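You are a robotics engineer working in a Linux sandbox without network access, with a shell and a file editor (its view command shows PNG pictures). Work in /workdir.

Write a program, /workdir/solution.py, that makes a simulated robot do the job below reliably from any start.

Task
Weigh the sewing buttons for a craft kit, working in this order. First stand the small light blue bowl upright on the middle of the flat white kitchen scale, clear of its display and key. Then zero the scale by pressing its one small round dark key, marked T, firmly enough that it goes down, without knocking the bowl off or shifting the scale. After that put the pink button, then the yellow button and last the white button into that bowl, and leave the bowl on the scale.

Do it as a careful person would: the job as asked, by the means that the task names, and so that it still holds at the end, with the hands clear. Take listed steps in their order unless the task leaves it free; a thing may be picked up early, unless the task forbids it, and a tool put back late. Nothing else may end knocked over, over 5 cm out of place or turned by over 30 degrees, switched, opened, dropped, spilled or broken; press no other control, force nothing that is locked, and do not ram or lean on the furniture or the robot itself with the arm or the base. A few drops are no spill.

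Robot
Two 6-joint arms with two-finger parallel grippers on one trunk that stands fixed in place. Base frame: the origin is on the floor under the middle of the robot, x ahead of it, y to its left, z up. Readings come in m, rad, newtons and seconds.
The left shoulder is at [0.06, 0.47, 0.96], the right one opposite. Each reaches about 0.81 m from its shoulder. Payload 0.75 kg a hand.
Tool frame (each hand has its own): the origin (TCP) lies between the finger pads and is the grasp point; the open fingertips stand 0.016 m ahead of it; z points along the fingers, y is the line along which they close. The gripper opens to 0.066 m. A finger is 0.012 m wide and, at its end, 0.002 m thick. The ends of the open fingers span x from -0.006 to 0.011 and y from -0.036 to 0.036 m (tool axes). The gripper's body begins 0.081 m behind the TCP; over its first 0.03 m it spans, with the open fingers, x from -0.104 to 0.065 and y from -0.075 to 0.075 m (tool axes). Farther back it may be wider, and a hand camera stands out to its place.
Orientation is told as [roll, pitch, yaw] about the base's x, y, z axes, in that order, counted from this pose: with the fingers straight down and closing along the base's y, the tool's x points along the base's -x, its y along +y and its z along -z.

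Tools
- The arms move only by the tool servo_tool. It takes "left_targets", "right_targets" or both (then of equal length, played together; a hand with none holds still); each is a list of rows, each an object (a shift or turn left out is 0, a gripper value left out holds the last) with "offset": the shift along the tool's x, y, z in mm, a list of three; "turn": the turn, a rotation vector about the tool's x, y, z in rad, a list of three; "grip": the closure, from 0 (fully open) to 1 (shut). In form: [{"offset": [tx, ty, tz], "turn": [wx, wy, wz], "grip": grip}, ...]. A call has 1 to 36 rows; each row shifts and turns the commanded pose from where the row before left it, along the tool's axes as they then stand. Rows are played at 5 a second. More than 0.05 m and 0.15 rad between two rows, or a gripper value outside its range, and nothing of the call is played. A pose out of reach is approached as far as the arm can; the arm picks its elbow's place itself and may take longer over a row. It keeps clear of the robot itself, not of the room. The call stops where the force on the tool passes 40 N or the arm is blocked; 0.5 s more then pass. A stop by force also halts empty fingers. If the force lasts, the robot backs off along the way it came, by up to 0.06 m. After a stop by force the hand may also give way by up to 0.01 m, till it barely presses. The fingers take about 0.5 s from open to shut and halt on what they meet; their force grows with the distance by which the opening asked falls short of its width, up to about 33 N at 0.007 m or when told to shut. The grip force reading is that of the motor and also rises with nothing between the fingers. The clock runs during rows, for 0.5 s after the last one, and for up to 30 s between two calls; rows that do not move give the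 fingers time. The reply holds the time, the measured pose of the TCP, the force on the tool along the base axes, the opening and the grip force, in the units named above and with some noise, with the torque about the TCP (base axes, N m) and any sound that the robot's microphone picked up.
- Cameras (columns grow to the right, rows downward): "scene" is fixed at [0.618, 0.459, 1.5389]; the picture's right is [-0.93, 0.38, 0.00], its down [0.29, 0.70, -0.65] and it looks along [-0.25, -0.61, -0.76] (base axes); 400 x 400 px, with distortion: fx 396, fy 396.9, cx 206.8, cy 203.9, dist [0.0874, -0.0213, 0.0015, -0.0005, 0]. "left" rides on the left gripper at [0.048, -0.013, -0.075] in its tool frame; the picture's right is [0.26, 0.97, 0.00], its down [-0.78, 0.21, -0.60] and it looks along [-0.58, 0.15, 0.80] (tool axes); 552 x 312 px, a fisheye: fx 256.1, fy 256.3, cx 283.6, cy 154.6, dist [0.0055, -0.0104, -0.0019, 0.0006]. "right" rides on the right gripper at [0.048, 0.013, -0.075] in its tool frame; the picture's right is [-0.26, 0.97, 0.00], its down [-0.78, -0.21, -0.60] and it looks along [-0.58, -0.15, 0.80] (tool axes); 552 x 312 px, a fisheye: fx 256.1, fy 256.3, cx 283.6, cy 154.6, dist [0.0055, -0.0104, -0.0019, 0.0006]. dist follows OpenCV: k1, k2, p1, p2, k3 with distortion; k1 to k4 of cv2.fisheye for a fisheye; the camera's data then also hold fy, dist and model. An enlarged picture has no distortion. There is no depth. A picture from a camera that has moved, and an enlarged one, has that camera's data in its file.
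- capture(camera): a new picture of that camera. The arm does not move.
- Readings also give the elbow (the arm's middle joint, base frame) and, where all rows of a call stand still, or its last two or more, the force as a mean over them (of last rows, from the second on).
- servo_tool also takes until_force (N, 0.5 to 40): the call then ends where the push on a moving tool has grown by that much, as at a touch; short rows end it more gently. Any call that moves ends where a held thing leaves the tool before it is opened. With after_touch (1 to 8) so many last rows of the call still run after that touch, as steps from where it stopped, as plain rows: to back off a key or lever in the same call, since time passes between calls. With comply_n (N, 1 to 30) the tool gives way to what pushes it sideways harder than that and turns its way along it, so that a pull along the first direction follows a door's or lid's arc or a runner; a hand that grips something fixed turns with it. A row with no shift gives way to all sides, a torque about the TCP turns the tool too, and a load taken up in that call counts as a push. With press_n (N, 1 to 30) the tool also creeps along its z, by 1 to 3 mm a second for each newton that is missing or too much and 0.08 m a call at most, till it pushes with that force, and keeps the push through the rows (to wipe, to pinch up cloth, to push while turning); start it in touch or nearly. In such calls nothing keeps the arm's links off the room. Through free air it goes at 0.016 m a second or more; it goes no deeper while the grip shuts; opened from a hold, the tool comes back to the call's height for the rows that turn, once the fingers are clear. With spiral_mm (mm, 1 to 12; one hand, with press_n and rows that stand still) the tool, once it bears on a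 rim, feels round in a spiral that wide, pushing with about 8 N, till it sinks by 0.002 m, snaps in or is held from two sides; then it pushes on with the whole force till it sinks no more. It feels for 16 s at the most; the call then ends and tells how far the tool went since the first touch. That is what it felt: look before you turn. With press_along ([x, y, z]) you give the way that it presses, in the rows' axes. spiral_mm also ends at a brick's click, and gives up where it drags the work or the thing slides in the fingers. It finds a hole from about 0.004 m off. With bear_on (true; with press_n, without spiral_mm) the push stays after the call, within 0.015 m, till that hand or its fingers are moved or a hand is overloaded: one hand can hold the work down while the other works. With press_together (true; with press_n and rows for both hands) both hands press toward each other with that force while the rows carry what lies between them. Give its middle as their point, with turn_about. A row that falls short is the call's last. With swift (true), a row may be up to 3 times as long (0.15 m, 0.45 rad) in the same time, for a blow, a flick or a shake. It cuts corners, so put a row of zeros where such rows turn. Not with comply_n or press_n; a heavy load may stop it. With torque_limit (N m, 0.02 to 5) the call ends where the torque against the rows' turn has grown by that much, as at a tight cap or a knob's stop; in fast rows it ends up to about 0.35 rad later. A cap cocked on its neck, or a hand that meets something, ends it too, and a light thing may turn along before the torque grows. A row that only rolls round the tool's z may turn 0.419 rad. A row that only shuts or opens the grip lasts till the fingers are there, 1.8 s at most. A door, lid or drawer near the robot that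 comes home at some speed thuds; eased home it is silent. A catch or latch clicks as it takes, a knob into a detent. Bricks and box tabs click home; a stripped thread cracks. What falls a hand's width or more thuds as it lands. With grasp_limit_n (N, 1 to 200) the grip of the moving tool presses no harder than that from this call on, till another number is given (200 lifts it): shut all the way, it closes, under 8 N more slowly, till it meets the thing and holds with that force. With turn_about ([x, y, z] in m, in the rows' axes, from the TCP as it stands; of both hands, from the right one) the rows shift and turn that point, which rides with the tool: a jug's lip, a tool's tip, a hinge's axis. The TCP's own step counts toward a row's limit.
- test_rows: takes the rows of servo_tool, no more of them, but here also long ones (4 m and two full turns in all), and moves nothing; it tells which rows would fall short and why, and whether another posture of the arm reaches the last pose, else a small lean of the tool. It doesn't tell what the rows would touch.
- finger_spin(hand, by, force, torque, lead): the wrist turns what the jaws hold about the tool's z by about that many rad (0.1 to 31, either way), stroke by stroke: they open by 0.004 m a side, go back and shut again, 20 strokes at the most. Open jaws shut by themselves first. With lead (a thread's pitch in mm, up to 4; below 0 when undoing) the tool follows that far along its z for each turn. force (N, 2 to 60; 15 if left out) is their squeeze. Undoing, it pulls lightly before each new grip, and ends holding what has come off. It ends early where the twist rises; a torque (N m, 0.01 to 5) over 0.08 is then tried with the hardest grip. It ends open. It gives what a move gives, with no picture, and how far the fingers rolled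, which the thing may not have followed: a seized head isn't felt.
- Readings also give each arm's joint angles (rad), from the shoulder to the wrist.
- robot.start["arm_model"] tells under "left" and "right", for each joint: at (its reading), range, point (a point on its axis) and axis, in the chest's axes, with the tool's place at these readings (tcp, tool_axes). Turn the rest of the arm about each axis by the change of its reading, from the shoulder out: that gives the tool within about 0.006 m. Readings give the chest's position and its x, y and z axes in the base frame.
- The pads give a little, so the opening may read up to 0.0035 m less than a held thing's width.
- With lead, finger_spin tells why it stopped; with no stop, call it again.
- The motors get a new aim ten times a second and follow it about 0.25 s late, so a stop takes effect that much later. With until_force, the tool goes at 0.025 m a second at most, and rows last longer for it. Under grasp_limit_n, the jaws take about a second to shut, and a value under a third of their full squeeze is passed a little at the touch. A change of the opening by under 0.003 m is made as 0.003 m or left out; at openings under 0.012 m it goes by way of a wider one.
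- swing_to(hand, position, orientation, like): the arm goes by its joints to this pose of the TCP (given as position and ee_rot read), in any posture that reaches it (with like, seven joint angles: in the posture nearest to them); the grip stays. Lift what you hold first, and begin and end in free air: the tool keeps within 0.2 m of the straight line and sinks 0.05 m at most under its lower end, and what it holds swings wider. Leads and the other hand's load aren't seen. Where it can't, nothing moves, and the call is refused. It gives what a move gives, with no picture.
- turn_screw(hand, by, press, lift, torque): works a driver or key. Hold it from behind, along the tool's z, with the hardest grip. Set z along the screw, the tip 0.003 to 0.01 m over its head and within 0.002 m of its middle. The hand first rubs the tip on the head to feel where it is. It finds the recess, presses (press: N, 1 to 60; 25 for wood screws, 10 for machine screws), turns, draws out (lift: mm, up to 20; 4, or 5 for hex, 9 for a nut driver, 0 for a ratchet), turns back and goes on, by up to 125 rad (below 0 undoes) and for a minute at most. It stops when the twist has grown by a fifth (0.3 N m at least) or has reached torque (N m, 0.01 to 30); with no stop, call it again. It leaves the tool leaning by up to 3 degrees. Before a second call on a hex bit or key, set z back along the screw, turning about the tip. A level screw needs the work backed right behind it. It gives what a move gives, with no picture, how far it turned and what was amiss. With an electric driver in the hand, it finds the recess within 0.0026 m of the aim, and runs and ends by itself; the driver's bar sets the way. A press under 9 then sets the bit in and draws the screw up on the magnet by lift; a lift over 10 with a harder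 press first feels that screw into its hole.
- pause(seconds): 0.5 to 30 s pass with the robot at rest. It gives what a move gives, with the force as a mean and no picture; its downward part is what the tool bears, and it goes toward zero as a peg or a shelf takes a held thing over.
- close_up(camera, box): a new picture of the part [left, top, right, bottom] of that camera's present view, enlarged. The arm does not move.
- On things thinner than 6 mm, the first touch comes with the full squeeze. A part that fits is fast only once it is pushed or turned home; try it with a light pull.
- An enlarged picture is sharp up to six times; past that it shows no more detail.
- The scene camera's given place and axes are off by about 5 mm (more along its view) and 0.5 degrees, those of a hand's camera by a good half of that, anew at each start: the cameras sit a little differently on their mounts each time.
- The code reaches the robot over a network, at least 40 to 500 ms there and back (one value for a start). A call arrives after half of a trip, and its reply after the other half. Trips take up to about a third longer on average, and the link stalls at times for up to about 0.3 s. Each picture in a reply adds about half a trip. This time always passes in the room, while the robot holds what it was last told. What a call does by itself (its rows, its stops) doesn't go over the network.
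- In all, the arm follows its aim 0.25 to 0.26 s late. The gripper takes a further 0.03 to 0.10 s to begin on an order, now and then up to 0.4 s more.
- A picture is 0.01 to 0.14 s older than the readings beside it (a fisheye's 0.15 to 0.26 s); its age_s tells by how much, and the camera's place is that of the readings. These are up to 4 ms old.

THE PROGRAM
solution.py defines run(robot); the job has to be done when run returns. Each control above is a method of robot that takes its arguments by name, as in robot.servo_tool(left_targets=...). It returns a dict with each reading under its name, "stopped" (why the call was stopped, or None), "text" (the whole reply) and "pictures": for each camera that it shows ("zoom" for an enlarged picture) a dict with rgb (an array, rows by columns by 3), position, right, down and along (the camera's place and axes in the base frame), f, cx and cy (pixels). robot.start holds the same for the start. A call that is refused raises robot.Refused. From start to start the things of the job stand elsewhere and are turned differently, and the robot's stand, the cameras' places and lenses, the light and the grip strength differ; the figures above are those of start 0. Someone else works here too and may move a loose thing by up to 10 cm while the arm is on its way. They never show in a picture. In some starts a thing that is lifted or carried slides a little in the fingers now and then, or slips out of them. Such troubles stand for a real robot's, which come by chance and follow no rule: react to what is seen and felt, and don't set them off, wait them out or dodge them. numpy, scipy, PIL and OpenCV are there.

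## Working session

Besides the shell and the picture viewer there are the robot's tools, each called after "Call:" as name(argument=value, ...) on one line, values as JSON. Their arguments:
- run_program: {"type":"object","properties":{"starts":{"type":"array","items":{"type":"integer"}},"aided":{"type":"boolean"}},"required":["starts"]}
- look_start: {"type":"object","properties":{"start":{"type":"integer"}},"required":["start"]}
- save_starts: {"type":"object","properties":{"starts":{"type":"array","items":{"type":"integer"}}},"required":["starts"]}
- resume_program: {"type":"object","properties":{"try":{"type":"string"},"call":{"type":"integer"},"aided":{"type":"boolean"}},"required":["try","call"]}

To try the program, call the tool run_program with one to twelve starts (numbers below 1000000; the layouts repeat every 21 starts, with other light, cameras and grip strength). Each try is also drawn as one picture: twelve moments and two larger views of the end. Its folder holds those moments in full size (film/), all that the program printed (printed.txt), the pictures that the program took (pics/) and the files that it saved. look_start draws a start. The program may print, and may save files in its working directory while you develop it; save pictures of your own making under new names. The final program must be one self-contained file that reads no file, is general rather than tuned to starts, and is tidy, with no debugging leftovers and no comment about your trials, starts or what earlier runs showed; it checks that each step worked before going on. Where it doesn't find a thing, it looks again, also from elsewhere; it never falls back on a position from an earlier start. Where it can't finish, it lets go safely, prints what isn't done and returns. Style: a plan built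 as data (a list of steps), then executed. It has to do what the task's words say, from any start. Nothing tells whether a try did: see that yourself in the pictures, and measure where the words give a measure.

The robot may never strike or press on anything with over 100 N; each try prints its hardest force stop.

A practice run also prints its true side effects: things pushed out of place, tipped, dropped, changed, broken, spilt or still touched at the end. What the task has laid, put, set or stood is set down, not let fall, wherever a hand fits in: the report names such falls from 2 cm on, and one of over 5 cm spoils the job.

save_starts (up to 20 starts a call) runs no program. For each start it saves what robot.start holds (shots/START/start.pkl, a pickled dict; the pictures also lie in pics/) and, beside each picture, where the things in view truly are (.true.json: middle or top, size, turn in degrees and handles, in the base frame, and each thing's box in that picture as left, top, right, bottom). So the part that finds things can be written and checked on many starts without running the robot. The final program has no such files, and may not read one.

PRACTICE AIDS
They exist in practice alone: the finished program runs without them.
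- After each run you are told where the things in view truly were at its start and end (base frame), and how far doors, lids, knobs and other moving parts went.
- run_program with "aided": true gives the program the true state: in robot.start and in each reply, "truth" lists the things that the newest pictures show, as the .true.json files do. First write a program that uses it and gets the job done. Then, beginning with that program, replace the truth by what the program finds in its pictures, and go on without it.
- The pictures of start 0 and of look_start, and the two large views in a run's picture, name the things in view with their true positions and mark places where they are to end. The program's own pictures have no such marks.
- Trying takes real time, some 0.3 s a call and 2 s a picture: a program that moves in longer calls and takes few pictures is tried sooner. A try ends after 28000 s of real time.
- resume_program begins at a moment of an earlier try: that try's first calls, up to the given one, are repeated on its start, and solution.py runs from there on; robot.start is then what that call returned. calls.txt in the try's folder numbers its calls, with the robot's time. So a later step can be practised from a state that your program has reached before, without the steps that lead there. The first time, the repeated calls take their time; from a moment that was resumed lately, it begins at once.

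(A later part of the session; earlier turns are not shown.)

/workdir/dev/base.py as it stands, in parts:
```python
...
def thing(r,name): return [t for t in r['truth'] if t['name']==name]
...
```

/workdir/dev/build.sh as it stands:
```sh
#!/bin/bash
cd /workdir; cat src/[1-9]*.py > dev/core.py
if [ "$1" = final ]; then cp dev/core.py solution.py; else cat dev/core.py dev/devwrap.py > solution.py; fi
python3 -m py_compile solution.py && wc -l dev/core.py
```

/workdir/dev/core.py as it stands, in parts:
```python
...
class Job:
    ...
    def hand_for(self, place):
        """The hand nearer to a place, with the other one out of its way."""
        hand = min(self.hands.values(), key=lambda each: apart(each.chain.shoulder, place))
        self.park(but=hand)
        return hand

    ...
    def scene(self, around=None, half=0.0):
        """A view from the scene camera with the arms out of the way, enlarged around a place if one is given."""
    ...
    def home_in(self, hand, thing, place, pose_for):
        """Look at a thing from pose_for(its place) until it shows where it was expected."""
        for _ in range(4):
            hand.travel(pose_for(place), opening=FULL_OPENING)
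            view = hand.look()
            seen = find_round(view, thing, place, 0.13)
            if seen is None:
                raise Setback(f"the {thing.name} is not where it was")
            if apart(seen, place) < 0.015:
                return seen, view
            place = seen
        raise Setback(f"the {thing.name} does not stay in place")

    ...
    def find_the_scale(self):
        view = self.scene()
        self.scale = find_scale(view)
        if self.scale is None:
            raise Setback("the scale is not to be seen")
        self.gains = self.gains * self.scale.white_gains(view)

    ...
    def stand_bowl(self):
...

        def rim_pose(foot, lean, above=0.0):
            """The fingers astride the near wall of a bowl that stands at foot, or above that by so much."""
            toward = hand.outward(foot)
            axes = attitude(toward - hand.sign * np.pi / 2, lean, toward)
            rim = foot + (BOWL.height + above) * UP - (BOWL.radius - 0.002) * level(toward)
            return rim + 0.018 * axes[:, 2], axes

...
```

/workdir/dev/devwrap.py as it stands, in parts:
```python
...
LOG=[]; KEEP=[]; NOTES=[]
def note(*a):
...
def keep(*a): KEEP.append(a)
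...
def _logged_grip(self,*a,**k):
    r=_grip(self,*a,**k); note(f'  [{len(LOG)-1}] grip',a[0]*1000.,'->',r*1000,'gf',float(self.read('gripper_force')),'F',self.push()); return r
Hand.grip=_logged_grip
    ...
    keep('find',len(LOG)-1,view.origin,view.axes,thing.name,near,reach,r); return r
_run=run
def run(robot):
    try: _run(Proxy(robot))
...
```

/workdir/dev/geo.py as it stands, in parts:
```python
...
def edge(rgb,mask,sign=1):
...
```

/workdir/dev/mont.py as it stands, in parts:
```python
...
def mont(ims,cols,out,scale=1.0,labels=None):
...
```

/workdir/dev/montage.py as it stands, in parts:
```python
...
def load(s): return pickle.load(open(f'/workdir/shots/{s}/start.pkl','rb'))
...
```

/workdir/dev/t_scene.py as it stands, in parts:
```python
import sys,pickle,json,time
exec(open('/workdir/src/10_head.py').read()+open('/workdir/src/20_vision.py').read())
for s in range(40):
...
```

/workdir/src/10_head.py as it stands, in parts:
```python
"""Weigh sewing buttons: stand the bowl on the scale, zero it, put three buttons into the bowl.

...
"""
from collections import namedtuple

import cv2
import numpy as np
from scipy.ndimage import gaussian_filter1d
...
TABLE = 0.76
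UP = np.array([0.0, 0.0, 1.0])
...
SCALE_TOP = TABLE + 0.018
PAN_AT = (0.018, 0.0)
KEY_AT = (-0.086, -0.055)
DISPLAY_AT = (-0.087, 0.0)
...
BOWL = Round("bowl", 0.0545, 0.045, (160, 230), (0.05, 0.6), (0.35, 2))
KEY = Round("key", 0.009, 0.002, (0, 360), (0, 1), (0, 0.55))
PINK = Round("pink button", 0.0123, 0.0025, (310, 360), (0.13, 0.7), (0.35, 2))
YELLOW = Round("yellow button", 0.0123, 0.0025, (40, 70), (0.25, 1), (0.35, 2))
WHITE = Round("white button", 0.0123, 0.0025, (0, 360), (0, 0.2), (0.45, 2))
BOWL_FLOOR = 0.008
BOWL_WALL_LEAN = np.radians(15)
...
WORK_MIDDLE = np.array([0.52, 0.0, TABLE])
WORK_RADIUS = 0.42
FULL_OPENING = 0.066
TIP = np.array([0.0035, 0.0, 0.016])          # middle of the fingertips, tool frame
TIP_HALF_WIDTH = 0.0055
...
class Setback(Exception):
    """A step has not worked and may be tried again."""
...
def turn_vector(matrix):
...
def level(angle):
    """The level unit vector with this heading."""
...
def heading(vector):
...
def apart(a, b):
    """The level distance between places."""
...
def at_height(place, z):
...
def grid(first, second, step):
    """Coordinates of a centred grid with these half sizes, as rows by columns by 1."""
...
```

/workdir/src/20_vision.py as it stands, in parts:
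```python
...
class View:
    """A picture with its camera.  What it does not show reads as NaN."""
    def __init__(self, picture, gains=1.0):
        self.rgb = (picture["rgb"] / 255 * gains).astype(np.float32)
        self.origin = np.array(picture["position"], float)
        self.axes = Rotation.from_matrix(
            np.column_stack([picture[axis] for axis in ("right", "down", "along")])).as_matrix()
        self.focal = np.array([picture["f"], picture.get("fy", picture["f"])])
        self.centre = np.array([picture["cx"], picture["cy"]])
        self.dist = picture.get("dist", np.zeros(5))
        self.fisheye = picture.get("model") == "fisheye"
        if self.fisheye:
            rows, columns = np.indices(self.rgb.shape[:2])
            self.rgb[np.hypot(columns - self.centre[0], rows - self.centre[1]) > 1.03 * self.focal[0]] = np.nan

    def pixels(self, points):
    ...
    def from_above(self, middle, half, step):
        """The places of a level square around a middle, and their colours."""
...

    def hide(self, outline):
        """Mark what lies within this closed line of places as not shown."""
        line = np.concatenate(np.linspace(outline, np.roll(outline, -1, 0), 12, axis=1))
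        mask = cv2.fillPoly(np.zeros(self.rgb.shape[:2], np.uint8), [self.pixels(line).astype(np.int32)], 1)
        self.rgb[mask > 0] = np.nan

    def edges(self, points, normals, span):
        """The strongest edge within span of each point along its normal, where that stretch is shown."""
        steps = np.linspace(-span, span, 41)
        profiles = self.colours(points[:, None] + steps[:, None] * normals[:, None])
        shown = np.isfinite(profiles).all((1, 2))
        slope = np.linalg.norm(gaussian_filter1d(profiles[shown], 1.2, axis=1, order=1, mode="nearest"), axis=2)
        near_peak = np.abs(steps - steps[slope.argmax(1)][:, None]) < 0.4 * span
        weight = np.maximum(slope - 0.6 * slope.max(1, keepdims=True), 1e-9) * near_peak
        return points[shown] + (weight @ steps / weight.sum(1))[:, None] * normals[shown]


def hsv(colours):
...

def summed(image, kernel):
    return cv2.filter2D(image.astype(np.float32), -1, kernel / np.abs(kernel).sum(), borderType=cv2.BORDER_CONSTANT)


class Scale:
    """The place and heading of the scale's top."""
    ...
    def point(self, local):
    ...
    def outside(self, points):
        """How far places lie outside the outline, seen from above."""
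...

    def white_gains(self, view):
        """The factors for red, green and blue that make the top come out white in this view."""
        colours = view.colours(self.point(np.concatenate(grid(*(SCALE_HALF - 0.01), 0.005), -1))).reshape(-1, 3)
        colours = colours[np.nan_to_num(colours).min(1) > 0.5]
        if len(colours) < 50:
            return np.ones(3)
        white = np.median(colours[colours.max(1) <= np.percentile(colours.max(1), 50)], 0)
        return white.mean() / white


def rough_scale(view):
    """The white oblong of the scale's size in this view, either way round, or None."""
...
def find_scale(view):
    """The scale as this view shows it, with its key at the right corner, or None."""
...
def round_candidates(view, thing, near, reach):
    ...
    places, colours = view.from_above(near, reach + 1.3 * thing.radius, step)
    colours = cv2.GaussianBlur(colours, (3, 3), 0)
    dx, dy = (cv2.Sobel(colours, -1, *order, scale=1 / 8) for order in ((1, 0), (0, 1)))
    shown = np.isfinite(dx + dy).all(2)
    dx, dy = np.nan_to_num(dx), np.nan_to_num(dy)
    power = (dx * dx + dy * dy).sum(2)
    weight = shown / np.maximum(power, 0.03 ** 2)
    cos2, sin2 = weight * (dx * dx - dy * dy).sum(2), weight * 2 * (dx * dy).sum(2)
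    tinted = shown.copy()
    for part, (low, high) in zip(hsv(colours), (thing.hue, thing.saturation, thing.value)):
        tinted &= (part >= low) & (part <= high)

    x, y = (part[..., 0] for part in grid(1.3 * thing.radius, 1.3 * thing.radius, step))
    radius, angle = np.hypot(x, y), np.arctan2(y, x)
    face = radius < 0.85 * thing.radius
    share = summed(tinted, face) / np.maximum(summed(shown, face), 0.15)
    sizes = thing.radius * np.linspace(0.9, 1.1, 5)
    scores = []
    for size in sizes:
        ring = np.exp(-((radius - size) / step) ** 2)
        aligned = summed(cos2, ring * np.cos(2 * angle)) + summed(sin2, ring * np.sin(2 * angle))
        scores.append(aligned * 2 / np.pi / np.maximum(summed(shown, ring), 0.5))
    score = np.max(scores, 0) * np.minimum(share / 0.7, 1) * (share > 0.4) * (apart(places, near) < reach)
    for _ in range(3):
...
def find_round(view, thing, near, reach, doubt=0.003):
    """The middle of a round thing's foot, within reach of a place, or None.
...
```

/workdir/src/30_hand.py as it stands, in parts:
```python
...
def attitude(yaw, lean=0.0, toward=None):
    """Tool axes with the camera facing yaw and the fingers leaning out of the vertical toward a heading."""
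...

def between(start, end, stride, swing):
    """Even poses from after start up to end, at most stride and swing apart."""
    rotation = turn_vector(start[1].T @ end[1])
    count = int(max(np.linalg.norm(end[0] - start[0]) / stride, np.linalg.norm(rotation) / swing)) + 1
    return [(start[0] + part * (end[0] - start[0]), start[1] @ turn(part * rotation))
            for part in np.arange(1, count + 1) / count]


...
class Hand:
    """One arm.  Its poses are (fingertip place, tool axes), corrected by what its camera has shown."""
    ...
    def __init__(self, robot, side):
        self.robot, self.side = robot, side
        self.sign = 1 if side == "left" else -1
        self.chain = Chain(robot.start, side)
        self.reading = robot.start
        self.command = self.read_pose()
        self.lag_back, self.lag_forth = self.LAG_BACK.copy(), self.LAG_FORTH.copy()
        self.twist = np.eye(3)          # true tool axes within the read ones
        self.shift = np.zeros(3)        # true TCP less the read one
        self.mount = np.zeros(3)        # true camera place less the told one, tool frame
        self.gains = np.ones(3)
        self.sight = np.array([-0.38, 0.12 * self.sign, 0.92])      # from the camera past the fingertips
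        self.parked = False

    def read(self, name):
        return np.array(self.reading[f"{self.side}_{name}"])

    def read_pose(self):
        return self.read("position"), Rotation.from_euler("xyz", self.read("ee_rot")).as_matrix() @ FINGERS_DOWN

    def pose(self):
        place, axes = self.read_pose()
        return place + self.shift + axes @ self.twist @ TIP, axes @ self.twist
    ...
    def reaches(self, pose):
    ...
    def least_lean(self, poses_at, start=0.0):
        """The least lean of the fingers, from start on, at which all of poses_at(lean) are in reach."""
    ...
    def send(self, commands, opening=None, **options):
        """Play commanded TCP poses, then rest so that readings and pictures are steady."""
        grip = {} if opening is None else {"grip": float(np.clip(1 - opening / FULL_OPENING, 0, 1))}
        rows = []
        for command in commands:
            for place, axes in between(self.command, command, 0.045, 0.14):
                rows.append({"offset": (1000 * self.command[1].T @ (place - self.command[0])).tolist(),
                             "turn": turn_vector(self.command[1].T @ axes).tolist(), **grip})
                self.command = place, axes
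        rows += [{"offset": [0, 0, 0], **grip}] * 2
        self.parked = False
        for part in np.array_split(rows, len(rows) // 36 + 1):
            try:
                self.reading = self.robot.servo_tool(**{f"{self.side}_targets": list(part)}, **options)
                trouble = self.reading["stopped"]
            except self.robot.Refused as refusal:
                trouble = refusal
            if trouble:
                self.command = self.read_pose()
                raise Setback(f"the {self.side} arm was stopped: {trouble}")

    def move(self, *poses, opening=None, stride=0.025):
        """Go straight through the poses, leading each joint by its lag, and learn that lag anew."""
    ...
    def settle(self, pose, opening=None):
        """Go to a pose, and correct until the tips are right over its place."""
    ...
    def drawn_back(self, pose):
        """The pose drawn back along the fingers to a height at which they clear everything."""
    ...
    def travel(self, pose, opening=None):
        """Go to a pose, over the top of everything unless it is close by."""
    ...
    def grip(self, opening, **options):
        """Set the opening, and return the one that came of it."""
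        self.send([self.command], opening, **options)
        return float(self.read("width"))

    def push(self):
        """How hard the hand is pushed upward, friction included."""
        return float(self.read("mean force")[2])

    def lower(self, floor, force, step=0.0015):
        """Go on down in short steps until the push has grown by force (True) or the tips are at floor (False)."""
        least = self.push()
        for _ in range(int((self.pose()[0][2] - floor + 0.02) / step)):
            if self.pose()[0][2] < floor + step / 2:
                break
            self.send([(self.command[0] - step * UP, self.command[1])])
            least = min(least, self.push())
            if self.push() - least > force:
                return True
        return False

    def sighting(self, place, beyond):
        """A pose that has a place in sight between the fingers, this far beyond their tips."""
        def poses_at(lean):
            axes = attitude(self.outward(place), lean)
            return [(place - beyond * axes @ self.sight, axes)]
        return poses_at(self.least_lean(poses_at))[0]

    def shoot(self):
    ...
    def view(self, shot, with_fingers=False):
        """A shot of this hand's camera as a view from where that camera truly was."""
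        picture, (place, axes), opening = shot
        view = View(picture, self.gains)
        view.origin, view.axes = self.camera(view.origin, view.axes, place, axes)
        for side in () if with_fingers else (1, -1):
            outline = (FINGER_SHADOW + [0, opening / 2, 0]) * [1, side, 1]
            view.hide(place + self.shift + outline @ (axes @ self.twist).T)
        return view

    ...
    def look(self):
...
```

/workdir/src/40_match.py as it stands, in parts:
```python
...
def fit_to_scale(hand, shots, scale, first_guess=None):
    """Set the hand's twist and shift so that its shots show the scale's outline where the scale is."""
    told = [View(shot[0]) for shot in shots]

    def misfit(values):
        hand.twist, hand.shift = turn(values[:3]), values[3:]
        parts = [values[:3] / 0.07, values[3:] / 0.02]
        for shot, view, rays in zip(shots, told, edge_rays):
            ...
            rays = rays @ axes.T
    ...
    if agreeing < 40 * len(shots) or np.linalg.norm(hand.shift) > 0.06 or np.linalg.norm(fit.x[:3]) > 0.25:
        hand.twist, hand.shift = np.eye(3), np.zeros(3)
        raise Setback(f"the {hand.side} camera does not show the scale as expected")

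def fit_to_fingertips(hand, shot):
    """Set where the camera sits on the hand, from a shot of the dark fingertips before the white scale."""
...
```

View /workdir/dev/m.png

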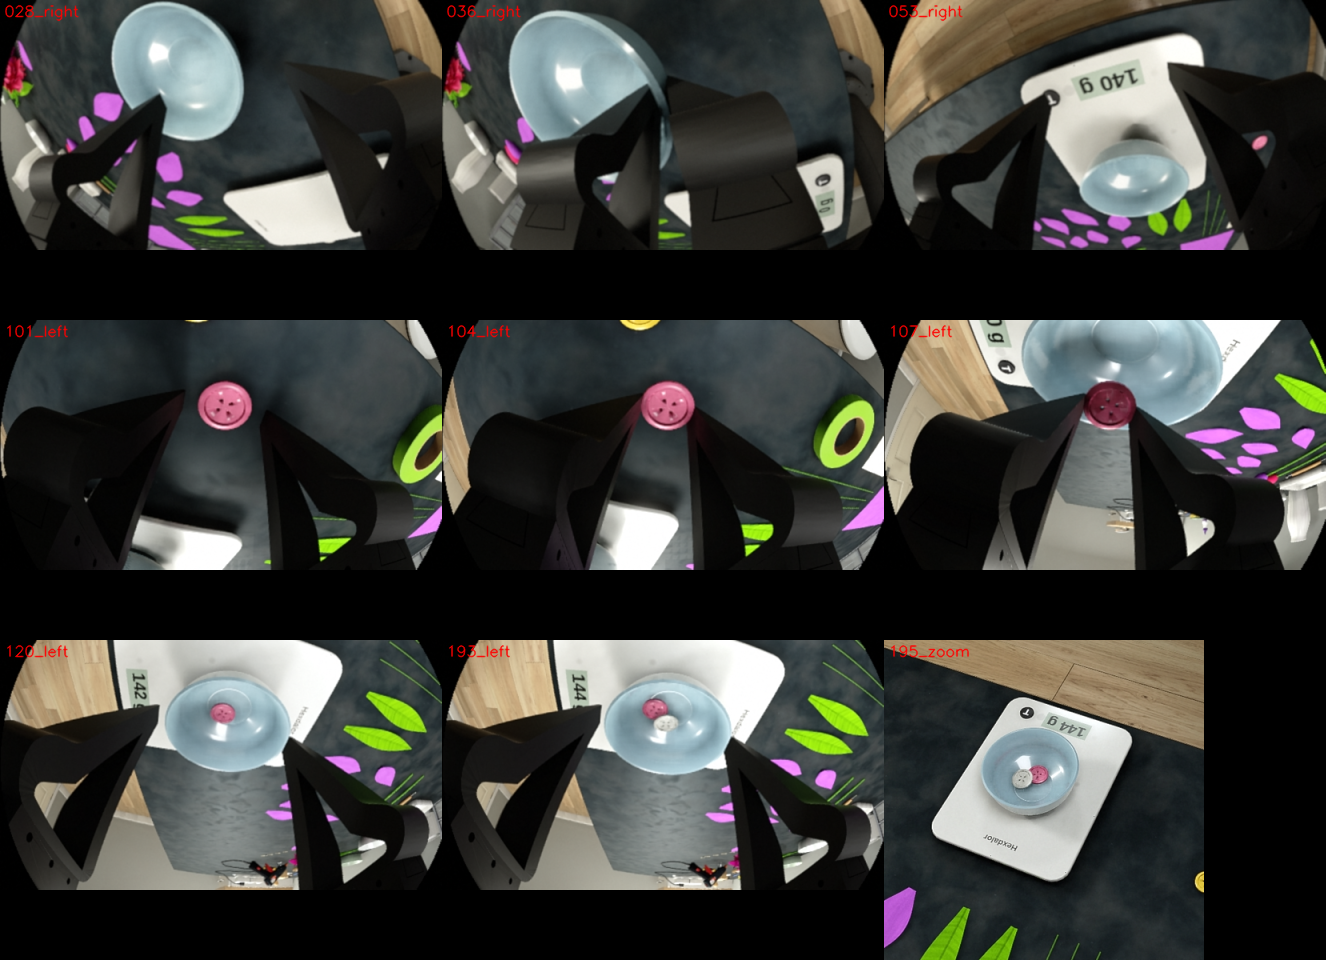

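```bash
cd /workdir; python3 - <<'E'
p='src/30_hand.py'; s=open(p).read()
a=s.index('    def lower(self'); b=s.index('    def sighting(')
s=s[:a]+'''    def lower(self, floor, force, step=0.002):
        """Go on down in short steps until the push has grown by force (True) or the tips are at floor (False).

        Friction takes up the first steps and shows in the push, so that counts from the last step that moved.
        """
        height, sliding = self.pose()[0][2], max(self.push(), 0) + 6
        for _ in range(int((height - floor + 0.04) / step)):
            if height < floor + step / 2:
                break
            self.send([(self.command[0] - step * UP, self.command[1])])
            before, height = height, self.pose()[0][2]
            if before - height > step / 2:
                sliding = self.push()
            elif self.push() > sliding + force:
                return True
        return False

    def rise(self, height):
        """Go straight up until the tips are at this height."""
        tip, axes = self.pose()
        self.move((at_height(tip, max(height, tip[2])), axes))

'''+s[b:]
s=s.replace('''    def push(self):''','''    def clasp(self, force):
        self.grip(0.0, grasp_limit_n=force)
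        self.clasping = True

    def holds(self):
        return self.clasping and self.read("width") > 0.0015

    def release(self, clearance):
        """Open each finger by so much."""
        self.clasping = False
        self.grip(self.read("width") + 2 * clearance)

    def push(self):''')
s=s.replace('''        """Set the opening, and return the one that came of it."""
        self.send([self.command], opening, **options)
        return float(self.read("width"))
''','''        self.send([self.command], opening, **options)
''')
s=s.replace('''        self.parked = False

    def read(self''','''        self.parked = self.clasping = False

    def read(self''')
s=s.replace('''def between(start''','''def finger_edges(pose, opening):
    """Places along the outer faces of both fingers."""
    back = np.linspace(0, 0.07, 15)
    x, y = TIP_HALF_WIDTH + 0.32 * back, opening / 2 + np.minimum(0.002 + 0.45 * back, 0.028)
    edges = [np.column_stack([i * x, j * y, -back]) for i in (-1, 0, 1) for j in (-1, 1)]
    return pose[0] + np.vstack(edges) @ pose[1].T


def between(start''')
open(p,'w').write(s)

p='src/20_vision.py'; s=open(p).read()
s=s.replace('''    tinted = shown.copy()
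    for part, (low, high) in zip(hsv(colours), (thing.hue, thing.saturation, thing.value)):
        tinted &= (part >= low) & (part <= high)
''','''    matching = shown & tinted(colours, thing)
''').replace("share = summed(tinted, face)","share = summed(matching, face)")
s=s.replace('''def summed(image''','''def tinted(colours, thing):
    """Which of the colours could be the thing's."""
    ranges = (thing.hue, thing.saturation, thing.value)
    return np.all([(part >= low) & (part <= high) for part, (low, high) in zip(hsv(colours), ranges)], axis=0)


def summed(image''')
s=s.replace('''    def white_gains(self''','''    def print_width(self, view):
        """How wide the print on the display is, or None where the view does not show it."""
        step = 0.0003
        value = view.colours(self.point(DISPLAY_AT + np.concatenate(grid(0.008, 0.032, step), -1))).mean(2)
        if np.isnan(value).any():
            return None
        inked = np.flatnonzero((value < 0.6 * np.percentile(value, 70)).sum(1) > 3)
        return step * np.ptp(inked) if len(inked) else None

    def white_gains(self''')
open(p,'w').write(s)

p='dev/devwrap.py'; s=open(p).read()
s=s.replace("""note(f'  [{len(LOG)-1}] grip',a[0]*1000.,'->',r*1000,""","""note(f'  [{len(LOG)-1}] grip',float(a[0])*1000.,'->',float(self.read('width'))*1000,""")
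s=s.replace("""_run=run
""","""_pw=Scale.print_width
def _logged_pw(self,view):
    r=_pw(self,view); note(f'  [{len(LOG)-1}] print_width',None if r is None else r*1000); keep('display',len(LOG)-1,view.origin,view.axes,self.middle,self.yaw); return r
Scale.print_width=_logged_pw
_mc=Job.match_camera
def _logged_mc(self,side):
    _mc(self,side); h=self.hands[side]; note('calib',side,np.degrees(turn_vector(h.twist)),h.shift*1000,h.mount*1000); keep('scale',self.scale.middle,self.scale.yaw)
def _titled(title,f):
    def g(*a):
        note(f'== [{len(LOG)-1}]',title); return (_logged_mc if f is _mc else f)(*a)
    return g
PLAN=[(t,_titled(t,f),*a) for t,f,*a in PLAN]
_print=print
def print(*a): _print(*a); note('!!',f'[{len(LOG)-1}]',*a)
np.set_printoptions(suppress=True)
_run=run
""")
open(p,'w').write(s)
E
cat > src/50_job.py <<'E'
# ---------------------------------------------------------------- the job

class Job:
    """What is known of the table, and the steps of the plan."""

    PINCH_OPENING = 0.038

    def __init__(self, robot):
        self.robot = robot
        self.hands = {side: Hand(robot, side) for side in ("left", "right")}
        self.scene = None       # the scene camera's newest view
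        self.scale = None
        self.bowl = None        # the middle of its foot, once it stands on the scale
        self.handled = []       # the buttons that a hand has carried

    # ------------------------------------------------------------ finding

    def park(self, but=None):
        for hand in self.hands.values():
            if hand is not but:
                hand.park()

    def hand_for(self, place):
        """The hand nearer to a place, with the other one out of its way."""
        hand = min(self.hands.values(), key=lambda each: apart(each.chain.shoulder, place))
        self.park(but=hand)
        return hand

    def survey(self):
        """With the arms out of the way, look through the scene camera, and follow the scale if it has moved."""
        self.park()
        picture = self.robot.capture(camera="scene")["pictures"]["scene"]
        scale = find_scale(View(picture))
        if scale and (self.scale is None or apart(scale.point(KEY_AT), self.scale.point(KEY_AT)) > 0.015):
            self.scale = scale
        self.scene = View(picture, self.scale.white_gains(View(picture)) if self.scale else 1.0)

    def enlarged(self, middle, half):
        """The scene camera's view of a level square, enlarged."""
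        corners = self.scene.pixels(middle + half * np.array([(x, y, 0) for x in (-1, 1) for y in (-1, 1)]))
        box = np.clip([corners.min(0), corners.max(0)], 0, self.scene.rgb.shape[1::-1]).astype(int)
        if np.ptp(box, axis=0).min() < 40:
            return self.scene
        return View(self.robot.close_up(camera="scene", box=box.ravel().tolist())["pictures"]["zoom"], self.scene.gains)

    def views(self):
        """One view of the table after another, first the scene camera's, then the hands' from above."""
        yield self.scene
        for offset in ENLARGEMENTS:
            yield self.enlarged(WORK_MIDDLE + offset, 0.17)
        for offset in LOOKOUTS:
            hand = self.hand_for(WORK_MIDDLE + offset)
            hand.travel(hand.sighting(WORK_MIDDLE + offset, 0.22), opening=FULL_OPENING)
            yield hand.look()

    def ground(self, place):
        return at_height(place, SCALE_TOP if self.scale.outside(place) < 0 else TABLE)

    def spot(self, view, thing, near, reach):
        """Where a view shows a thing on the table or on the scale, within reach of a place, or None."""
        if thing is not BOWL and self.bowl is not None:
            view = view.without(self.bowl + BOWL.height * UP + BOWL.radius * level(np.linspace(0, 2 * np.pi, 24)))
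        for height in sorted((TABLE, SCALE_TOP), key=lambda z: abs(z - near[2])):
            found = find_round(view, thing, at_height(near, height), reach)
            if found is not None and self.ground(found)[2] == height:
                return found
        return None

    def search(self, thing):
        """Roughly where a thing is, or None."""
        places = (self.spot(view, thing, WORK_MIDDLE, WORK_RADIUS) for view in self.views())
        return next((place for place in places if place is not None), None)

    def home_in(self, hand, thing, place, pose_for):
        """Look at a thing from pose_for(its place) until it shows where it was expected."""
        for _ in range(4):
            hand.travel(pose_for(place), opening=FULL_OPENING)
            view = hand.look()
            seen = self.spot(view, thing, place, 0.13)
            if seen is None:
                raise Setback(f"the {thing.name} is not where it was")
            if apart(seen, place) < 0.015:
                return seen, view
            place = seen
        raise Setback(f"the {thing.name} does not stay in place")

    def look_into_bowl(self, hand, near):
        """Find the bowl's place anew, and return the view of it."""
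        self.park(but=hand)
        self.bowl = None
        place, view = self.home_in(hand, BOWL, near, lambda foot: hand.sighting(foot + BOWL.height / 2 * UP, 0.1))
        self.bowl = self.ground(place)
        return view

    def off_pan(self, place):
        return np.inf if place is None else apart(place, self.scale.point(PAN_AT))

    # ------------------------------------------------------------ getting ready

    def find_the_scale(self):
        self.scale = self.scale or next(filter(None, map(find_scale, self.views())), None)
        if self.scale is None:
            raise Setback("the scale is not to be seen")

    def match_camera(self, side):
        hand, scale = self.hands[side], self.scale
        hand.forget_match()
        hand.travel(hand.sighting(scale.middle, 0.28), opening=FULL_OPENING)
        shots = [hand.shoot()]
        view = hand.view(shots[0])
        hand.gains = scale.white_gains(view)
        fit_to_scale(hand, shots, scale, rough_scale(view))
        hand.travel(hand.sighting(scale.point(PAN_AT), 0.1), opening=0.034)
        shots.append(hand.shoot())
        fit_to_fingertips(hand, shots[1])
        fit_to_scale(hand, shots, scale)
        self.survey()
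        if self.scale is not scale:
            raise Setback("the scale has been moved")

    # ------------------------------------------------------------ the bowl

    def stand_bowl(self):
        place = self.search(BOWL)
        if place is None:
            raise Setback("the bowl is not to be seen")
        hand = self.hand_for(place)
        self.look_into_bowl(hand, place)
        if self.off_pan(self.bowl) > 0.015:
            self.carry_bowl(hand, self.bowl, self.scale.point(PAN_AT))
            self.look_into_bowl(hand, self.scale.point(PAN_AT))
        if self.off_pan(self.bowl) > 0.015:
            raise Setback("the bowl does not stand on the middle of the scale")

    def carry_bowl(self, hand, place, goal):
        """Take the bowl by the near part of its wall, and set it down by touch."""
        def astride(foot, above=0.0):
            toward = hand.outward(foot)

            def pose(each, lean, lift):
                outward = hand.outward(each)
                axes = attitude(outward - hand.sign * np.pi / 2, lean, outward)
                rim = each + (BOWL.height + lift) * UP - (BOWL.radius - 0.002) * level(outward)
                return rim + 0.018 * axes[:, 2], axes
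            return pose

        def rim_pose(foot, lean, above=0.0):
            toward = hand.outward(foot)
            axes = attitude(toward - hand.sign * np.pi / 2, lean, toward)
            rim = foot + (BOWL.height + above) * UP - (BOWL.radius - 0.002) * level(toward)
            return rim + 0.018 * axes[:, 2], axes

        def lean_for(foot):
            return hand.least_lean(lambda lean: [rim_pose(each, lean, 0.045) for each in (foot, goal)], BOWL_WALL_LEAN)

        place, _ = self.home_in(hand, BOWL, place, lambda foot: rim_pose(foot, lean_for(foot), 0.045))
        lean = lean_for(place)
        hand.grip(0.04)
        hand.settle(rim_pose(place, lean))
        hand.clasp(40)
        lift = goal[2] + 0.028 - self.ground(place)[2]
        for pose in (rim_pose(place, lean, lift), rim_pose(goal, lean, 0.028), rim_pose(goal, lean, 0.014)):
            hand.move(pose)
            if not hand.holds():
                raise Setback("the bowl is not in the fingers")
        hand.lower(rim_pose(goal, lean, -0.012)[0][2], 1.5)
        hand.release(0.012)
        hand.move(hand.drawn_back(hand.pose()))

    def keep_bowl_on_scale(self):
        """Stand the bowl on the scale again if it has left its place."""
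        pan = self.scale.point(PAN_AT)
        if self.off_pan(self.spot(self.enlarged(pan, 0.15), BOWL, pan, 0.05)) > 0.025 or self.off_pan(self.bowl) > 0.025:
            self.stand_bowl()
            self.survey()

    # ------------------------------------------------------------ the key

    def shows_zero(self, hand):
        """Whether the display has a single figure, where the bowl's weight has more."""
        hand.travel(hand.sighting(self.scale.point(DISPLAY_AT), 0.08), opening=FULL_OPENING)
        width = self.scale.print_width(hand.look())
        return width is not None and width < 0.036

    def zero_scale(self):
        self.keep_bowl_on_scale()
        key = self.scale.point(KEY_AT)
        hand = self.hand_for(key)
        self.shows_zero(hand)
        for force in (7, 12, 18):
            key, _ = self.home_in(hand, KEY, key, lambda place: hand.sighting(place, 0.035))
            axes = hand.sighting(key, 0.0)[1]
            hand.grip(0.0, grasp_limit_n=10)
            hand.settle((key + 0.018 * UP, axes))
            hand.move((key + 0.011 * UP, axes))
            hand.lower(key[2] - 0.015, force)
            hand.rise(key[2] + 0.05)
            if self.shows_zero(hand):
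                return
        raise Setback("the display does not show zero")

    # ------------------------------------------------------------ the buttons

    def pinch_axes(self, hand, view, place):
        """The tool axes at which the fingers find the most bare ground and room around a button."""
        places, colours = view.from_above(place, 0.035, 0.001)
        around = (apart(places, place) > 0.016) & np.isfinite(colours).all(2)
        bare = np.median(colours[around], 0)
        taken = around & (np.linalg.norm(colours - bare, axis=2) > 0.25)
        options = []
        for swing in np.radians(np.arange(-90, 91, 10)):
            yaw = hand.outward(place) + swing
            leans = [lean for lean in np.radians(np.arange(0, 31, 2)) if hand.reaches((place, attitude(yaw, lean)))]
            if not leans:
                continue
            axes = attitude(yaw, leans[0])
            along, across = (np.abs((places - place) @ level(yaw + part)) for part in (0, np.pi / 2))
            covered = taken[(along < TIP_HALF_WIDTH + 0.004) & (across < self.PINCH_OPENING / 2 + 0.007)].mean()
            edges = finger_edges((place + 0.003 * UP, axes), self.PINCH_OPENING)
            room = min(np.min(self.scale.outside(edges[edges[:, 2] < SCALE_TOP]), initial=0.01),
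                       np.min(apart(edges[edges[:, 2] < SCALE_TOP + BOWL.height + 0.005], self.bowl)) - BOWL.radius)
            options.append((10 * covered - 200 * room + 2 * leans[0] + 0.2 * abs(swing), axes))
        if not options:
            raise Setback(f"out of the {hand.side} hand's reach")
        return min(options, key=lambda option: option[0])[1]

    def pick_up(self, hand, button, place):
        """Set the open fingertips down on either side of a button, and take it by its edge."""
        place, view = self.home_in(hand, button, place, lambda each: hand.sighting(each, 0.1))
        axes = self.pinch_axes(hand, view, place)
        seen, _ = self.home_in(hand, button, place, lambda each: (each - 0.035 * axes @ hand.sight, axes))
        if apart(seen, place) > 0.02:
            return self.pick_up(hand, button, seen)
        aim = seen
        for _ in range(3):
            hand.settle((aim + 0.014 * UP, axes), opening=self.PINCH_OPENING)
            hand.move((aim + 0.008 * UP, axes))
            hand.lower(aim[2] - 0.015, 2.0)
            tip = hand.pose()[0]
            seen = find_round(hand.look(), button, tip, 0.02)
            if seen is None:
                raise Setback(f"the {button.name} is not between the fingers")
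            miss = axes.T @ (seen - tip)
            if abs(miss[0]) < 0.003 and abs(miss[1]) < 0.005 and miss[2] < 0.004:
                break
            aim = at_height(aim + seen - tip, seen[2])
        hand.clasp(15)
        self.handled.append(button)
        hand.rise(aim[2] + 0.03)
        return None

    def lay_in_bowl(self, hand, button):
        """Carry a button over the rim, and let go of it just above the bowl's floor."""
        toward = hand.outward(self.bowl)
        inside = self.bowl + 0.014 * level(toward) + (BOWL_FLOOR + 0.011) * UP
        over = at_height(inside, self.bowl[2] + BOWL.height + 0.025)
        axes = attitude(toward, hand.least_lean(lambda lean: [(each, attitude(toward, lean)) for each in (inside, over)]))
        start = hand.pose()[0]
        beside = at_height(self.bowl + min(apart(start, self.bowl), 0.11) * level(heading(start - self.bowl)), over[2])
        for poses in ([], [(beside, axes), (over, axes)], [(inside + 0.008 * UP, axes)]):
            if poses:
                hand.move(*poses)
            if not hand.holds():
                raise Setback(f"the {button.name} is not in the fingers")
        hand.lower(inside[2], 2.0)
        hand.release(0.003)
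        hand.rise(Hand.TRAVEL_HEIGHT)

    def shows_in_bowl(self, hand, button):
        view = self.look_into_bowl(hand, self.bowl)
        places, colours = view.from_above(self.bowl + 1.5 * BOWL_FLOOR * UP, 0.04, 0.001)
        area = 0.001 ** 2 * np.sum(tinted(colours, button) & (apart(places, self.bowl) < 0.04))
        note('  in bowl', button.name, area / (np.pi * button.radius ** 2) * 100)
        return area > 0.4 * np.pi * button.radius ** 2

    def put_in_bowl(self, button):
        self.keep_bowl_on_scale()
        place = self.search(button)
        if place is None and button not in self.handled:
            raise Setback(f"the {button.name} is not to be seen")
        hand = self.hand_for(self.bowl if place is None else place)
        if place is not None:
            self.pick_up(hand, button, place)
            self.lay_in_bowl(hand, button)
        if not self.shows_in_bowl(hand, button):
            raise Setback(f"the {button.name} does not show in the bowl")

    def check_result(self):
        self.keep_bowl_on_scale()

    # ------------------------------------------------------------ after a setback

    def let_go(self):
        """Set down what a hand still holds, and take the hands up."""
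        for hand in self.hands.values():
            if hand.holds():
                hand.lower(TABLE - 0.01, 2.0)
            if hand.clasping:
                hand.release(0.004)
            if not hand.parked:
                hand.rise(Hand.TRAVEL_HEIGHT)


# Each step: what it is for, its action and that action's arguments.
PLAN = [
    ("find the scale", Job.find_the_scale),
    ("match the left hand's camera", Job.match_camera, "left"),
    ("match the right hand's camera", Job.match_camera, "right"),
    ("stand the bowl on the scale", Job.stand_bowl),
    ("zero the scale", Job.zero_scale),
    ("put the pink button into the bowl", Job.put_in_bowl, PINK),
    ("put the yellow button into the bowl", Job.put_in_bowl, YELLOW),
    ("put the white button into the bowl", Job.put_in_bowl, WHITE),
    ("leave the bowl on the scale", Job.check_result),
]
ATTEMPTS = 6


def carry_out(job, title, action, *arguments):
    """Try a step until it has worked (True) or the attempts are used up (False)."""
    for _ in range(ATTEMPTS):
        try:
            job.survey()
            action(job, *arguments)
            return True
        except Setback as setback:
            print(f"{title}: {setback}")
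            with suppress(Setback):
                job.let_go()
    return False


def run(robot):
    job = Job(robot)
    remaining = list(PLAN)
    while remaining and carry_out(job, *remaining[0]):
        del remaining[0]
    with suppress(Setback):
        job.park()
    print("not done: " + "; ".join(step[0] for step in remaining) if remaining else "done")
E
python3 - <<'E'
p='/workdir/src/50_job.py'; s=open(p).read()
a=s.index('        def astride('); b=s.index('        def rim_pose(')
s=s[:a]+s[b:]; open(p,'w').write(s)
p='/workdir/src/10_head.py'; s=open(p).read()
s=s.replace("from collections import namedtuple\n","from collections import namedtuple\nfrom contextlib import suppress\nfrom copy import copy\n")
s=s.replace("FULL_OPENING = 0.066\n","""# Where to look again, from that middle: with the scene camera enlarged, and with the hands' cameras.
ENLARGEMENTS = [(x, y, 0) for x in (-0.12, 0.14) for y in (0.0, 0.24, -0.24)]
LOOKOUTS = [(x, y, 0) for y in (0.08, 0.26, -0.08, -0.26) for x in (-0.15, 0.0, 0.15)]
FULL_OPENING = 0.066
""")
open(p,'w').write(s)
p='/workdir/src/20_vision.py'; s=open(p).read()
s=s.replace('''        self.rgb = (picture["rgb"] / 255 * gains).astype(np.float32)
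''','''        self.gains = gains
        self.rgb = (picture["rgb"] / 255 * gains).astype(np.float32)
''')
a=s.index('    def hide('); b=s.index('    def edges(self, points')
s=s[:a]+'''    def without(self, outline):
        """This view with what lies within a closed line of places marked as not shown."""
        line = np.concatenate(np.linspace(outline, np.roll(outline, -1, 0), 12, axis=1))
        mask = cv2.fillPoly(np.zeros(self.rgb.shape[:2], np.uint8), [self.pixels(line).astype(np.int32)], 1)
        view = copy(self)
        view.rgb = np.where(mask[..., None], np.float32(np.nan), self.rgb)
        return view

'''+s[b:]
open(p,'w').write(s)
p='/workdir/src/30_hand.py'; s=open(p).read()
s=s.replace("view.hide(place + self.shift","view = view.without(place + self.shift")
a=s.index("        self.twist = np.eye(3) "); b=s.index("    def read(self")
s=s[:a]+'''        self.sight = np.array([-0.38, 0.12 * self.sign, 0.92])      # from the camera past the fingertips
        self.parked = self.clasping = False
        self.forget_match()

    def forget_match(self):
        self.twist = np.eye(3)          # true tool axes within the read ones
        self.shift = np.zeros(3)        # true TCP less the read one
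        self.mount = np.zeros(3)        # true camera place less the told one, tool frame
        self.gains = np.ones(3)         # white balance

'''+s[b:]
open(p,'w').write(s)
p='/workdir/src/40_match.py'; s=open(p).read()
s=s.replace("        hand.twist, hand.shift = np.eye(3), np.zeros(3)\n","        hand.forget_match()\n")
open(p,'w').write(s)
E
dev/build.sh
```

```text
941 dev/core.py
```

Call:
run_program(starts=[0,1,12], aided=true)

```text
start 0: the program ran to its end; ended at 272 s after 166 calls; force stops 0; side effects: none; picture: runs/009_start0/film.png
truly, at the start (base frame, m): small bowl middle [0.646, -0.189, 0.783], turned -65.0 degrees; kitchen scale pan top [0.529, -0.037, 0.778], turned -45.0 degrees; kitchen scale tare button middle [0.494, -0.149, 0.779], slid to -0.0 (shut 0.0, open 0.002); button middle [0.436, 0.123, 0.762], turned 42.0 degrees; button middle [0.386, 0.139, 0.762], turned 178.0 degrees; button middle [0.446, 0.04, 0.762], turned -135.0 degrees; kitchen scale middle [0.516, -0.049, 0.769], turned -45.0 degrees; light green florist tape middle [0.53, 0.248, 0.766], turned -45.0 degrees
truly, at the end (base frame, m): small bowl middle [0.528, -0.039, 0.801], turned -47.0 degrees; kitchen scale pan top [0.529, -0.037, 0.778], turned -45.0 degrees; kitchen scale tare button middle [0.494, -0.149, 0.779], slid to -0.0 (shut 0.0, open 0.002); button middle [0.539, -0.04, 0.787], turned 35.0 degrees; button middle [0.536, -0.049, 0.791], turned -167.0 degrees; button middle [0.537, -0.046, 0.795], turned -125.0 degrees; light green florist tape middle [0.53, 0.248, 0.766], turned -45.0 degrees; florist wire middle [0.612, 0.251, 0.761]
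truly, parts that move: kitchen scale tare button slides from 0 (shut) to 2 (open) mm: -0 at the start, -0 to 2 on the way, -0 at the end
done

start 1: the program ran to its end; ended at 248 s after 161 calls; force stops 0; side effects: none; picture: runs/009_start1/film.png
truly, at the start (base frame, m): small bowl middle [0.615, -0.138, 0.783], turned -93.0 degrees; kitchen scale pan top [0.529, 0.034, 0.778], turned -45.0 degrees; kitchen scale tare button middle [0.494, -0.078, 0.779], slid to -0.0 (shut 0.0, open 0.002); button middle [0.407, 0.21, 0.762], turned -47.0 degrees; button middle [0.382, 0.119, 0.762], turned 20.0 degrees; button middle [0.344, 0.059, 0.762], turned 177.0 degrees; kitchen scale middle [0.516, 0.021, 0.769], turned -45.0 degrees; light green florist tape middle [0.53, 0.318, 0.766], turned -45.0 degrees
truly, at the end (base frame, m): small bowl middle [0.523, 0.035, 0.801], turned -69.0 degrees; kitchen scale pan top [0.529, 0.034, 0.778], turned -45.0 degrees; kitchen scale tare button middle [0.494, -0.078, 0.779], slid to -0.0 (shut 0.0, open 0.002); button middle [0.535, 0.024, 0.787], turned -52.0 degrees; button middle [0.533, 0.028, 0.791], turned 24.0 degrees; button middle [0.535, 0.023, 0.795], turned -171.0 degrees; light green florist tape middle [0.53, 0.318, 0.766], turned -45.0 degrees; gift note middle [0.622, 0.41, 0.761], its own corners [[0.61, 0.359, 0.76], [0.673, 0.423, 0.76], [0.634, 0.462, 0.76], [0.571, 0.398, 0.76]], 100% lying open; florist wire middle [0.611, 0.322, 0.761]; florist wire middle [0.626, 0.307, 0.761]; florist wire middle [0.641, 0.292, 0.761]
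truly, parts that move: kitchen scale tare button slides from 0 (shut) to 2 (open) mm: -0 at the start, -0 to 2 on the way, -0 at the end
done

start 12: the program ran to its end; ended at 796 s after 470 calls; force stops 0; side effects: none; picture: runs/009_start12/film.png
truly, at the start (base frame, m): small bowl middle [0.484, -0.177, 0.783], turned -58.0 degrees; kitchen scale pan top [0.448, 0.0, 0.778], turned -90.0 degrees; kitchen scale tare button middle [0.344, -0.055, 0.779], slid to -0.0 (shut 0.0, open 0.002); button middle [0.52, 0.194, 0.762], turned -67.0 degrees; button middle [0.413, 0.185, 0.762], turned 78.0 degrees; button middle [0.369, 0.214, 0.762], turned 97.0 degrees; kitchen scale middle [0.43, 0.0, 0.769], turned -90.0 degrees; crepe petal middle [0.604, -0.138, 0.761], its own corners [[0.591, -0.163, 0.762], [0.627, -0.146, 0.762], [0.61, -0.114, 0.762], [0.576, -0.135, 0.762]], 100% lying open; crepe petal middle [0.628, -0.208, 0.762], its own corners [[0.608, -0.228, 0.762], [0.648, -0.222, 0.761], [0.641, -0.188, 0.761], [0.602, -0.197, 0.762]], 100% lying open; crepe petal middle [0.642, -0.073, 0.761], its own corners [[0.617, -0.086, 0.762], [0.657, -0.092, 0.762], [0.661, -0.057, 0.762], [0.62, -0.055, 0.761]], 100% lying open; crepe petal middle [0.617, -0.268, 0.761], its own corners [[0.591, -0.279, 0.762], [0.631, -0.289, 0.762], [0.637, -0.253, 0.762], [0.596, -0.248, 0.761]], 100% lying open; light green florist tape middle [0.65, 0.2, 0.766], turned -90.0 degrees; crepe leaf middle [0.675, 0.05, 0.762], its own corners [[0.631, 0.04, 0.763], [0.705, 0.034, 0.764], [0.706, 0.063, 0.763], [0.633, 0.065, 0.763]], 100% lying open; crepe leaf middle [0.675, 0.0, 0.762], its own corners [[0.632, -0.014, 0.763], [0.706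, -0.013, 0.764], [0.705, 0.015, 0.763], [0.632, 0.011, 0.763]], 100% lying open
truly, at the end (base frame, m): small bowl middle [0.449, 0.003, 0.801], turned -41.0 degrees; kitchen scale pan top [0.451, 0.002, 0.778], turned -91.0 degrees; kitchen scale tare button middle [0.346, -0.051, 0.779], slid to -0.0 (shut 0.0, open 0.002); button middle [0.52, 0.194, 0.762], turned -67.0 degrees; button middle [0.413, 0.185, 0.762], turned 78.0 degrees; button middle [0.369, 0.214, 0.762], turned 97.0 degrees; crepe petal middle [0.617, -0.268, 0.761], its own corners [[0.591, -0.279, 0.762], [0.631, -0.289, 0.762], [0.637, -0.253, 0.762], [0.596, -0.248, 0.761]], 100% lying open
truly, parts that move: kitchen scale tare button slides from 0 (shut) to 2 (open) mm: -0 at the start, -0 to 2.1 on the way, -0 at the end
zero the scale: the display does not show zero
zero the scale: the display does not show zero
zero the scale: the display does not show zero
zero the scale: the display does not show zero
zero the scale: the display does not show zero
zero the scale: the display does not show zero
not done: zero the scale; put the pink button into the bowl; put the yellow button into the bowl; put the white button into the bowl; leave the bowl on the scale
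```

```bash
cd /workdir; for s in 0 1; do echo "--- $s"; grep -E "calib|print_w|lower|in bowl|==" runs/009_start$s/notes.txt | cut -c1-230; done; echo; grep -E "calib|print_w|lower|find key" runs/009_start12/notes.txt | head -16 | cut -c1-250
cat > dev/disp.py <<'E'
import sys,pickle,numpy as np,cv2
sys.path.insert(0,'/workdir/dev')
from core import *
from mont import mont
ims=[];lab=[]
for d in sys.argv[1:]:
    LOG,KEEP=pickle.load(open(d+'/log.pkl','rb'))
    for k in [k for k in KEEP if k[0]=='display'][:3]:
        _,i,o,ax,m,yaw=k
        pic=list(LOG[i][2]['pictures'].values())[0]
        v=View(pic); v.origin,v.axes=o,ax; sc=Scale(m[0],m[1],yaw)
        c=v.colours(sc.point(DISPLAY_AT+np.concatenate(grid(0.02,0.045,0.0003),-1)))
        im=(np.nan_to_num(c)*255).astype(np.uint8)[...,::-1].transpose(1,0,2)[::-1,::-1].copy()
        w=sc.print_width(v)
        ims.append(im); lab.append(f'{d[-4:]} {i} {w and round(w*1000)}')
mont(ims,4,'/workdir/dev/m.png',1,lab)
E
python3 dev/disp.py runs/009_start{0,1,12}
```

```text
--- 0
== [3] find the scale
== [4] match the left hand's camera
calib left [-1.4 -0.6  4.4] [-4.2 -0.   2.1] [-1.4  2.9  4.1]
== [11] match the right hand's camera
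calib right [ 0.5 -2.6 -0.5] [-3.9 12.2  3.7] [-1.   0.8 -0.5]
== [18] stand the bowl on the scale
  [38] lower True tip [490.9 -64.9 803.7] F 4.1 4.2@826.6 4.0@824.9 4.2@822.9 4.1@820.9 4.4@818.3 3.9@816.9 5.1@815.9 5.9@815.5
== [44] zero the scale
  [47] print_width 47.4
  [60] lower True tip [ 491.9 -144.1  781.8] F 4.9 4.7@798.7 4.2@796.1 5.5@795.8 6.3@794.5 8.6@794.3 10.6@794.2 15.3@794.1
  [64] print_width 28.5
== [67] put the pink button into the bowl
  [80] lower True tip [434.2 124.9 763.3] F 3.9 4.9@783.3 4.9@781.6 4.9@778.1 4.9@777.4 9.1@777.2
  [89] lower False tip [536.3 -42.1 797.2] F 5.0 5.2@821.8 5.2@819.6 4.3@814.4 3.5@810.5
  in bowl pink button 107.1
== [96] put the yellow button into the bowl
  [110] lower True tip [383.6 142.3 763.3] F 3.6 4.4@785.1 4.9@783.1 4.5@780.9 4.8@778.1 6.2@777.2 9.9@777.2
  [123] lower False tip [538.3 -49.5 796.9] F 4.7 4.4@819.7 3.6@814.5 4.2@814.4 4.6@813.5 5.3@811.8 5.3@811.6 5.6@811.5 6.6@810.0
  in bowl yellow button 104.4
== [130] put the white button into the bowl
  [146] lower True tip [443.8  42.1 763.6] F 2.4 4.3@784.4 4.1@782.8 4.3@780.1 4.3@779.9 4.3@778.6 6.8@777.6 9.3@777.5
  [159] lower True tip [539.1 -48.2 798. ] F 5.0 4.7@817.5 4.1@815.9 5.2@815.8 5.5@815.6 5.3@812.5 6.3@811.9 6.6@811.8 7.3@811.2
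  in bowl white button 784.2
== [165] leave the bowl on the scale
--- 1
== [3] find the scale
== [4] match the left hand's camera
calib left [-3.   1.4  1.9] [7.9 5.2 0.9] [ 1.3  0.9 -1.1]
== [11] match the right hand's camera
calib right [ 2.6 -1.4 -5.2] [ 8.5 10.7  1. ] [-2.6  5.   1.1]
== [18] stand the bowl on the scale
  [39] lower True tip [504.5   5.8 809. ] F -3.5 -3.9@825.8 -3.4@825.5 -3.1@825.6 -3.5@825.6 -1.8@825.2 -0.6@824.1 0.0@823.6 -0.0@823.7 0.7@823.4 0.0@823.5 1.5@823.3
== [45] zero the scale
  [48] print_width 48.6
  [62] lower True tip [502.9 -71.3 781.7] F 5.8 3.5@800.7 3.7@800.5 4.1@798.7 5.3@797.9 7.1@796.8 9.8@796.7 13.4@796.6 14.2@796.7
  [66] print_width 29.1
== [69] put the pink button into the bowl
  [85] lower True tip [414.5 214.7 762.2] F 4.4 5.3@787.4 5.9@784.9 5.7@783.4 5.7@780.6 5.6@778.7 7.4@777.4 11.3@777.4
  [93] lower True tip [543.1  29.2 804.9] F 4.4 1.9@821.9 1.6@820.6 3.9@820.4
  in bowl pink button 109.4
== [99] put the yellow button into the bowl
  [115] lower True tip [390.2 124.1 762.2] F 4.9 5.2@786.4 5.3@784.5 5.7@783.6 5.9@781.1 5.7@780.6 5.3@777.5 9.1@777.4
  [120] lower False tip [542.4  32.1 797.8] F 2.3 
  in bowl yellow button 107.9
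== [127] put the white button into the bowl
  [145] lower True tip [350.1  62.2 762.1] F 3.7 5.4@789.4 5.3@787.1 5.1@786.6 5.6@783.9 5.2@781.0 5.4@777.6 7.3@777.4 10.9@777.3
  [154] lower True tip [544.   28.4 800.1] F 5.4 2.3@818.2 1.7@816.7 3.6@816.3 4.8@815.6
  in bowl white button 672.6
== [160] leave the bowl on the scale

calib left [-5.1 -5.3 -1.9] [-9.8 -8.9 -5.2] [ 2.  -2.2 -0.5]
calib right [-1.4 -0.5 -3.1] [-2.1 -0.4  5.7] [-4.  -0.4  9.2]
  [39] lower True tip [415.8 -37.6 804.8] F 4.1 4.4@829.5 4.0@827.1 3.9@825.0 3.9@822.5 3.8@820.6 3.9@819.0 3.7@815.5 4.3@815.0 5.2@814.8 7.3@814.5
  [48] print_width 1.2
  [51] find key near [342.4 -58.3 778. ] 130.0 -> [ 1.5  0.1 -0.8]
  [63] lower True tip [345.8 -57.3 780.7] F 4.0 4.8@797.9 4.5@795.9 4.5@794.1 5.2@793.0 6.5@791.5 9.5@791.1 11.7@791.0 14.1@791.0
  [67] print_width None
  [70] find key near [343.9 -58.2 778. ] 130.0 -> [-0.1  0.1 -1.1]
  [84] lower True tip [346.5 -55.7 780.8] F 3.9 4.2@797.6 3.9@795.0 4.6@794.3 4.8@793.3 6.2@791.8 8.4@791.2 11.4@791.2 14.2@791.1 16.5@791.1 19.1@791.1
  [88] print_width None
  [91] find key near [343.8 -58.1 778. ] 130.0 -> [ 0.1  0.3 -1.1]
  [107] lower True tip [344.9 -55.5 780.6] F 4.6 4.6@799.1 4.7@796.7 4.7@796.0 4.9@793.5 5.6@791.3 8.0@791.0 9.9@790.9 13.4@790.9 15.9@790.9 18.4@790.9 20.9@790.8 25.7@790.9
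  [111] print_width None
  [117] print_width None
  [120] find key near [342.4 -58.3 778. ] 130.0 -> [ 1.7  0.8 -0.9]
  [133] lower True tip [347.9 -55.5 780.8] F 3.5 3.5@799.0 3.4@797.4 3.5@795.1 4.1@793.2 4.9@792.3 7.2@791.3 11.9@791.2 14.1@791.2 16.8@791.1
```

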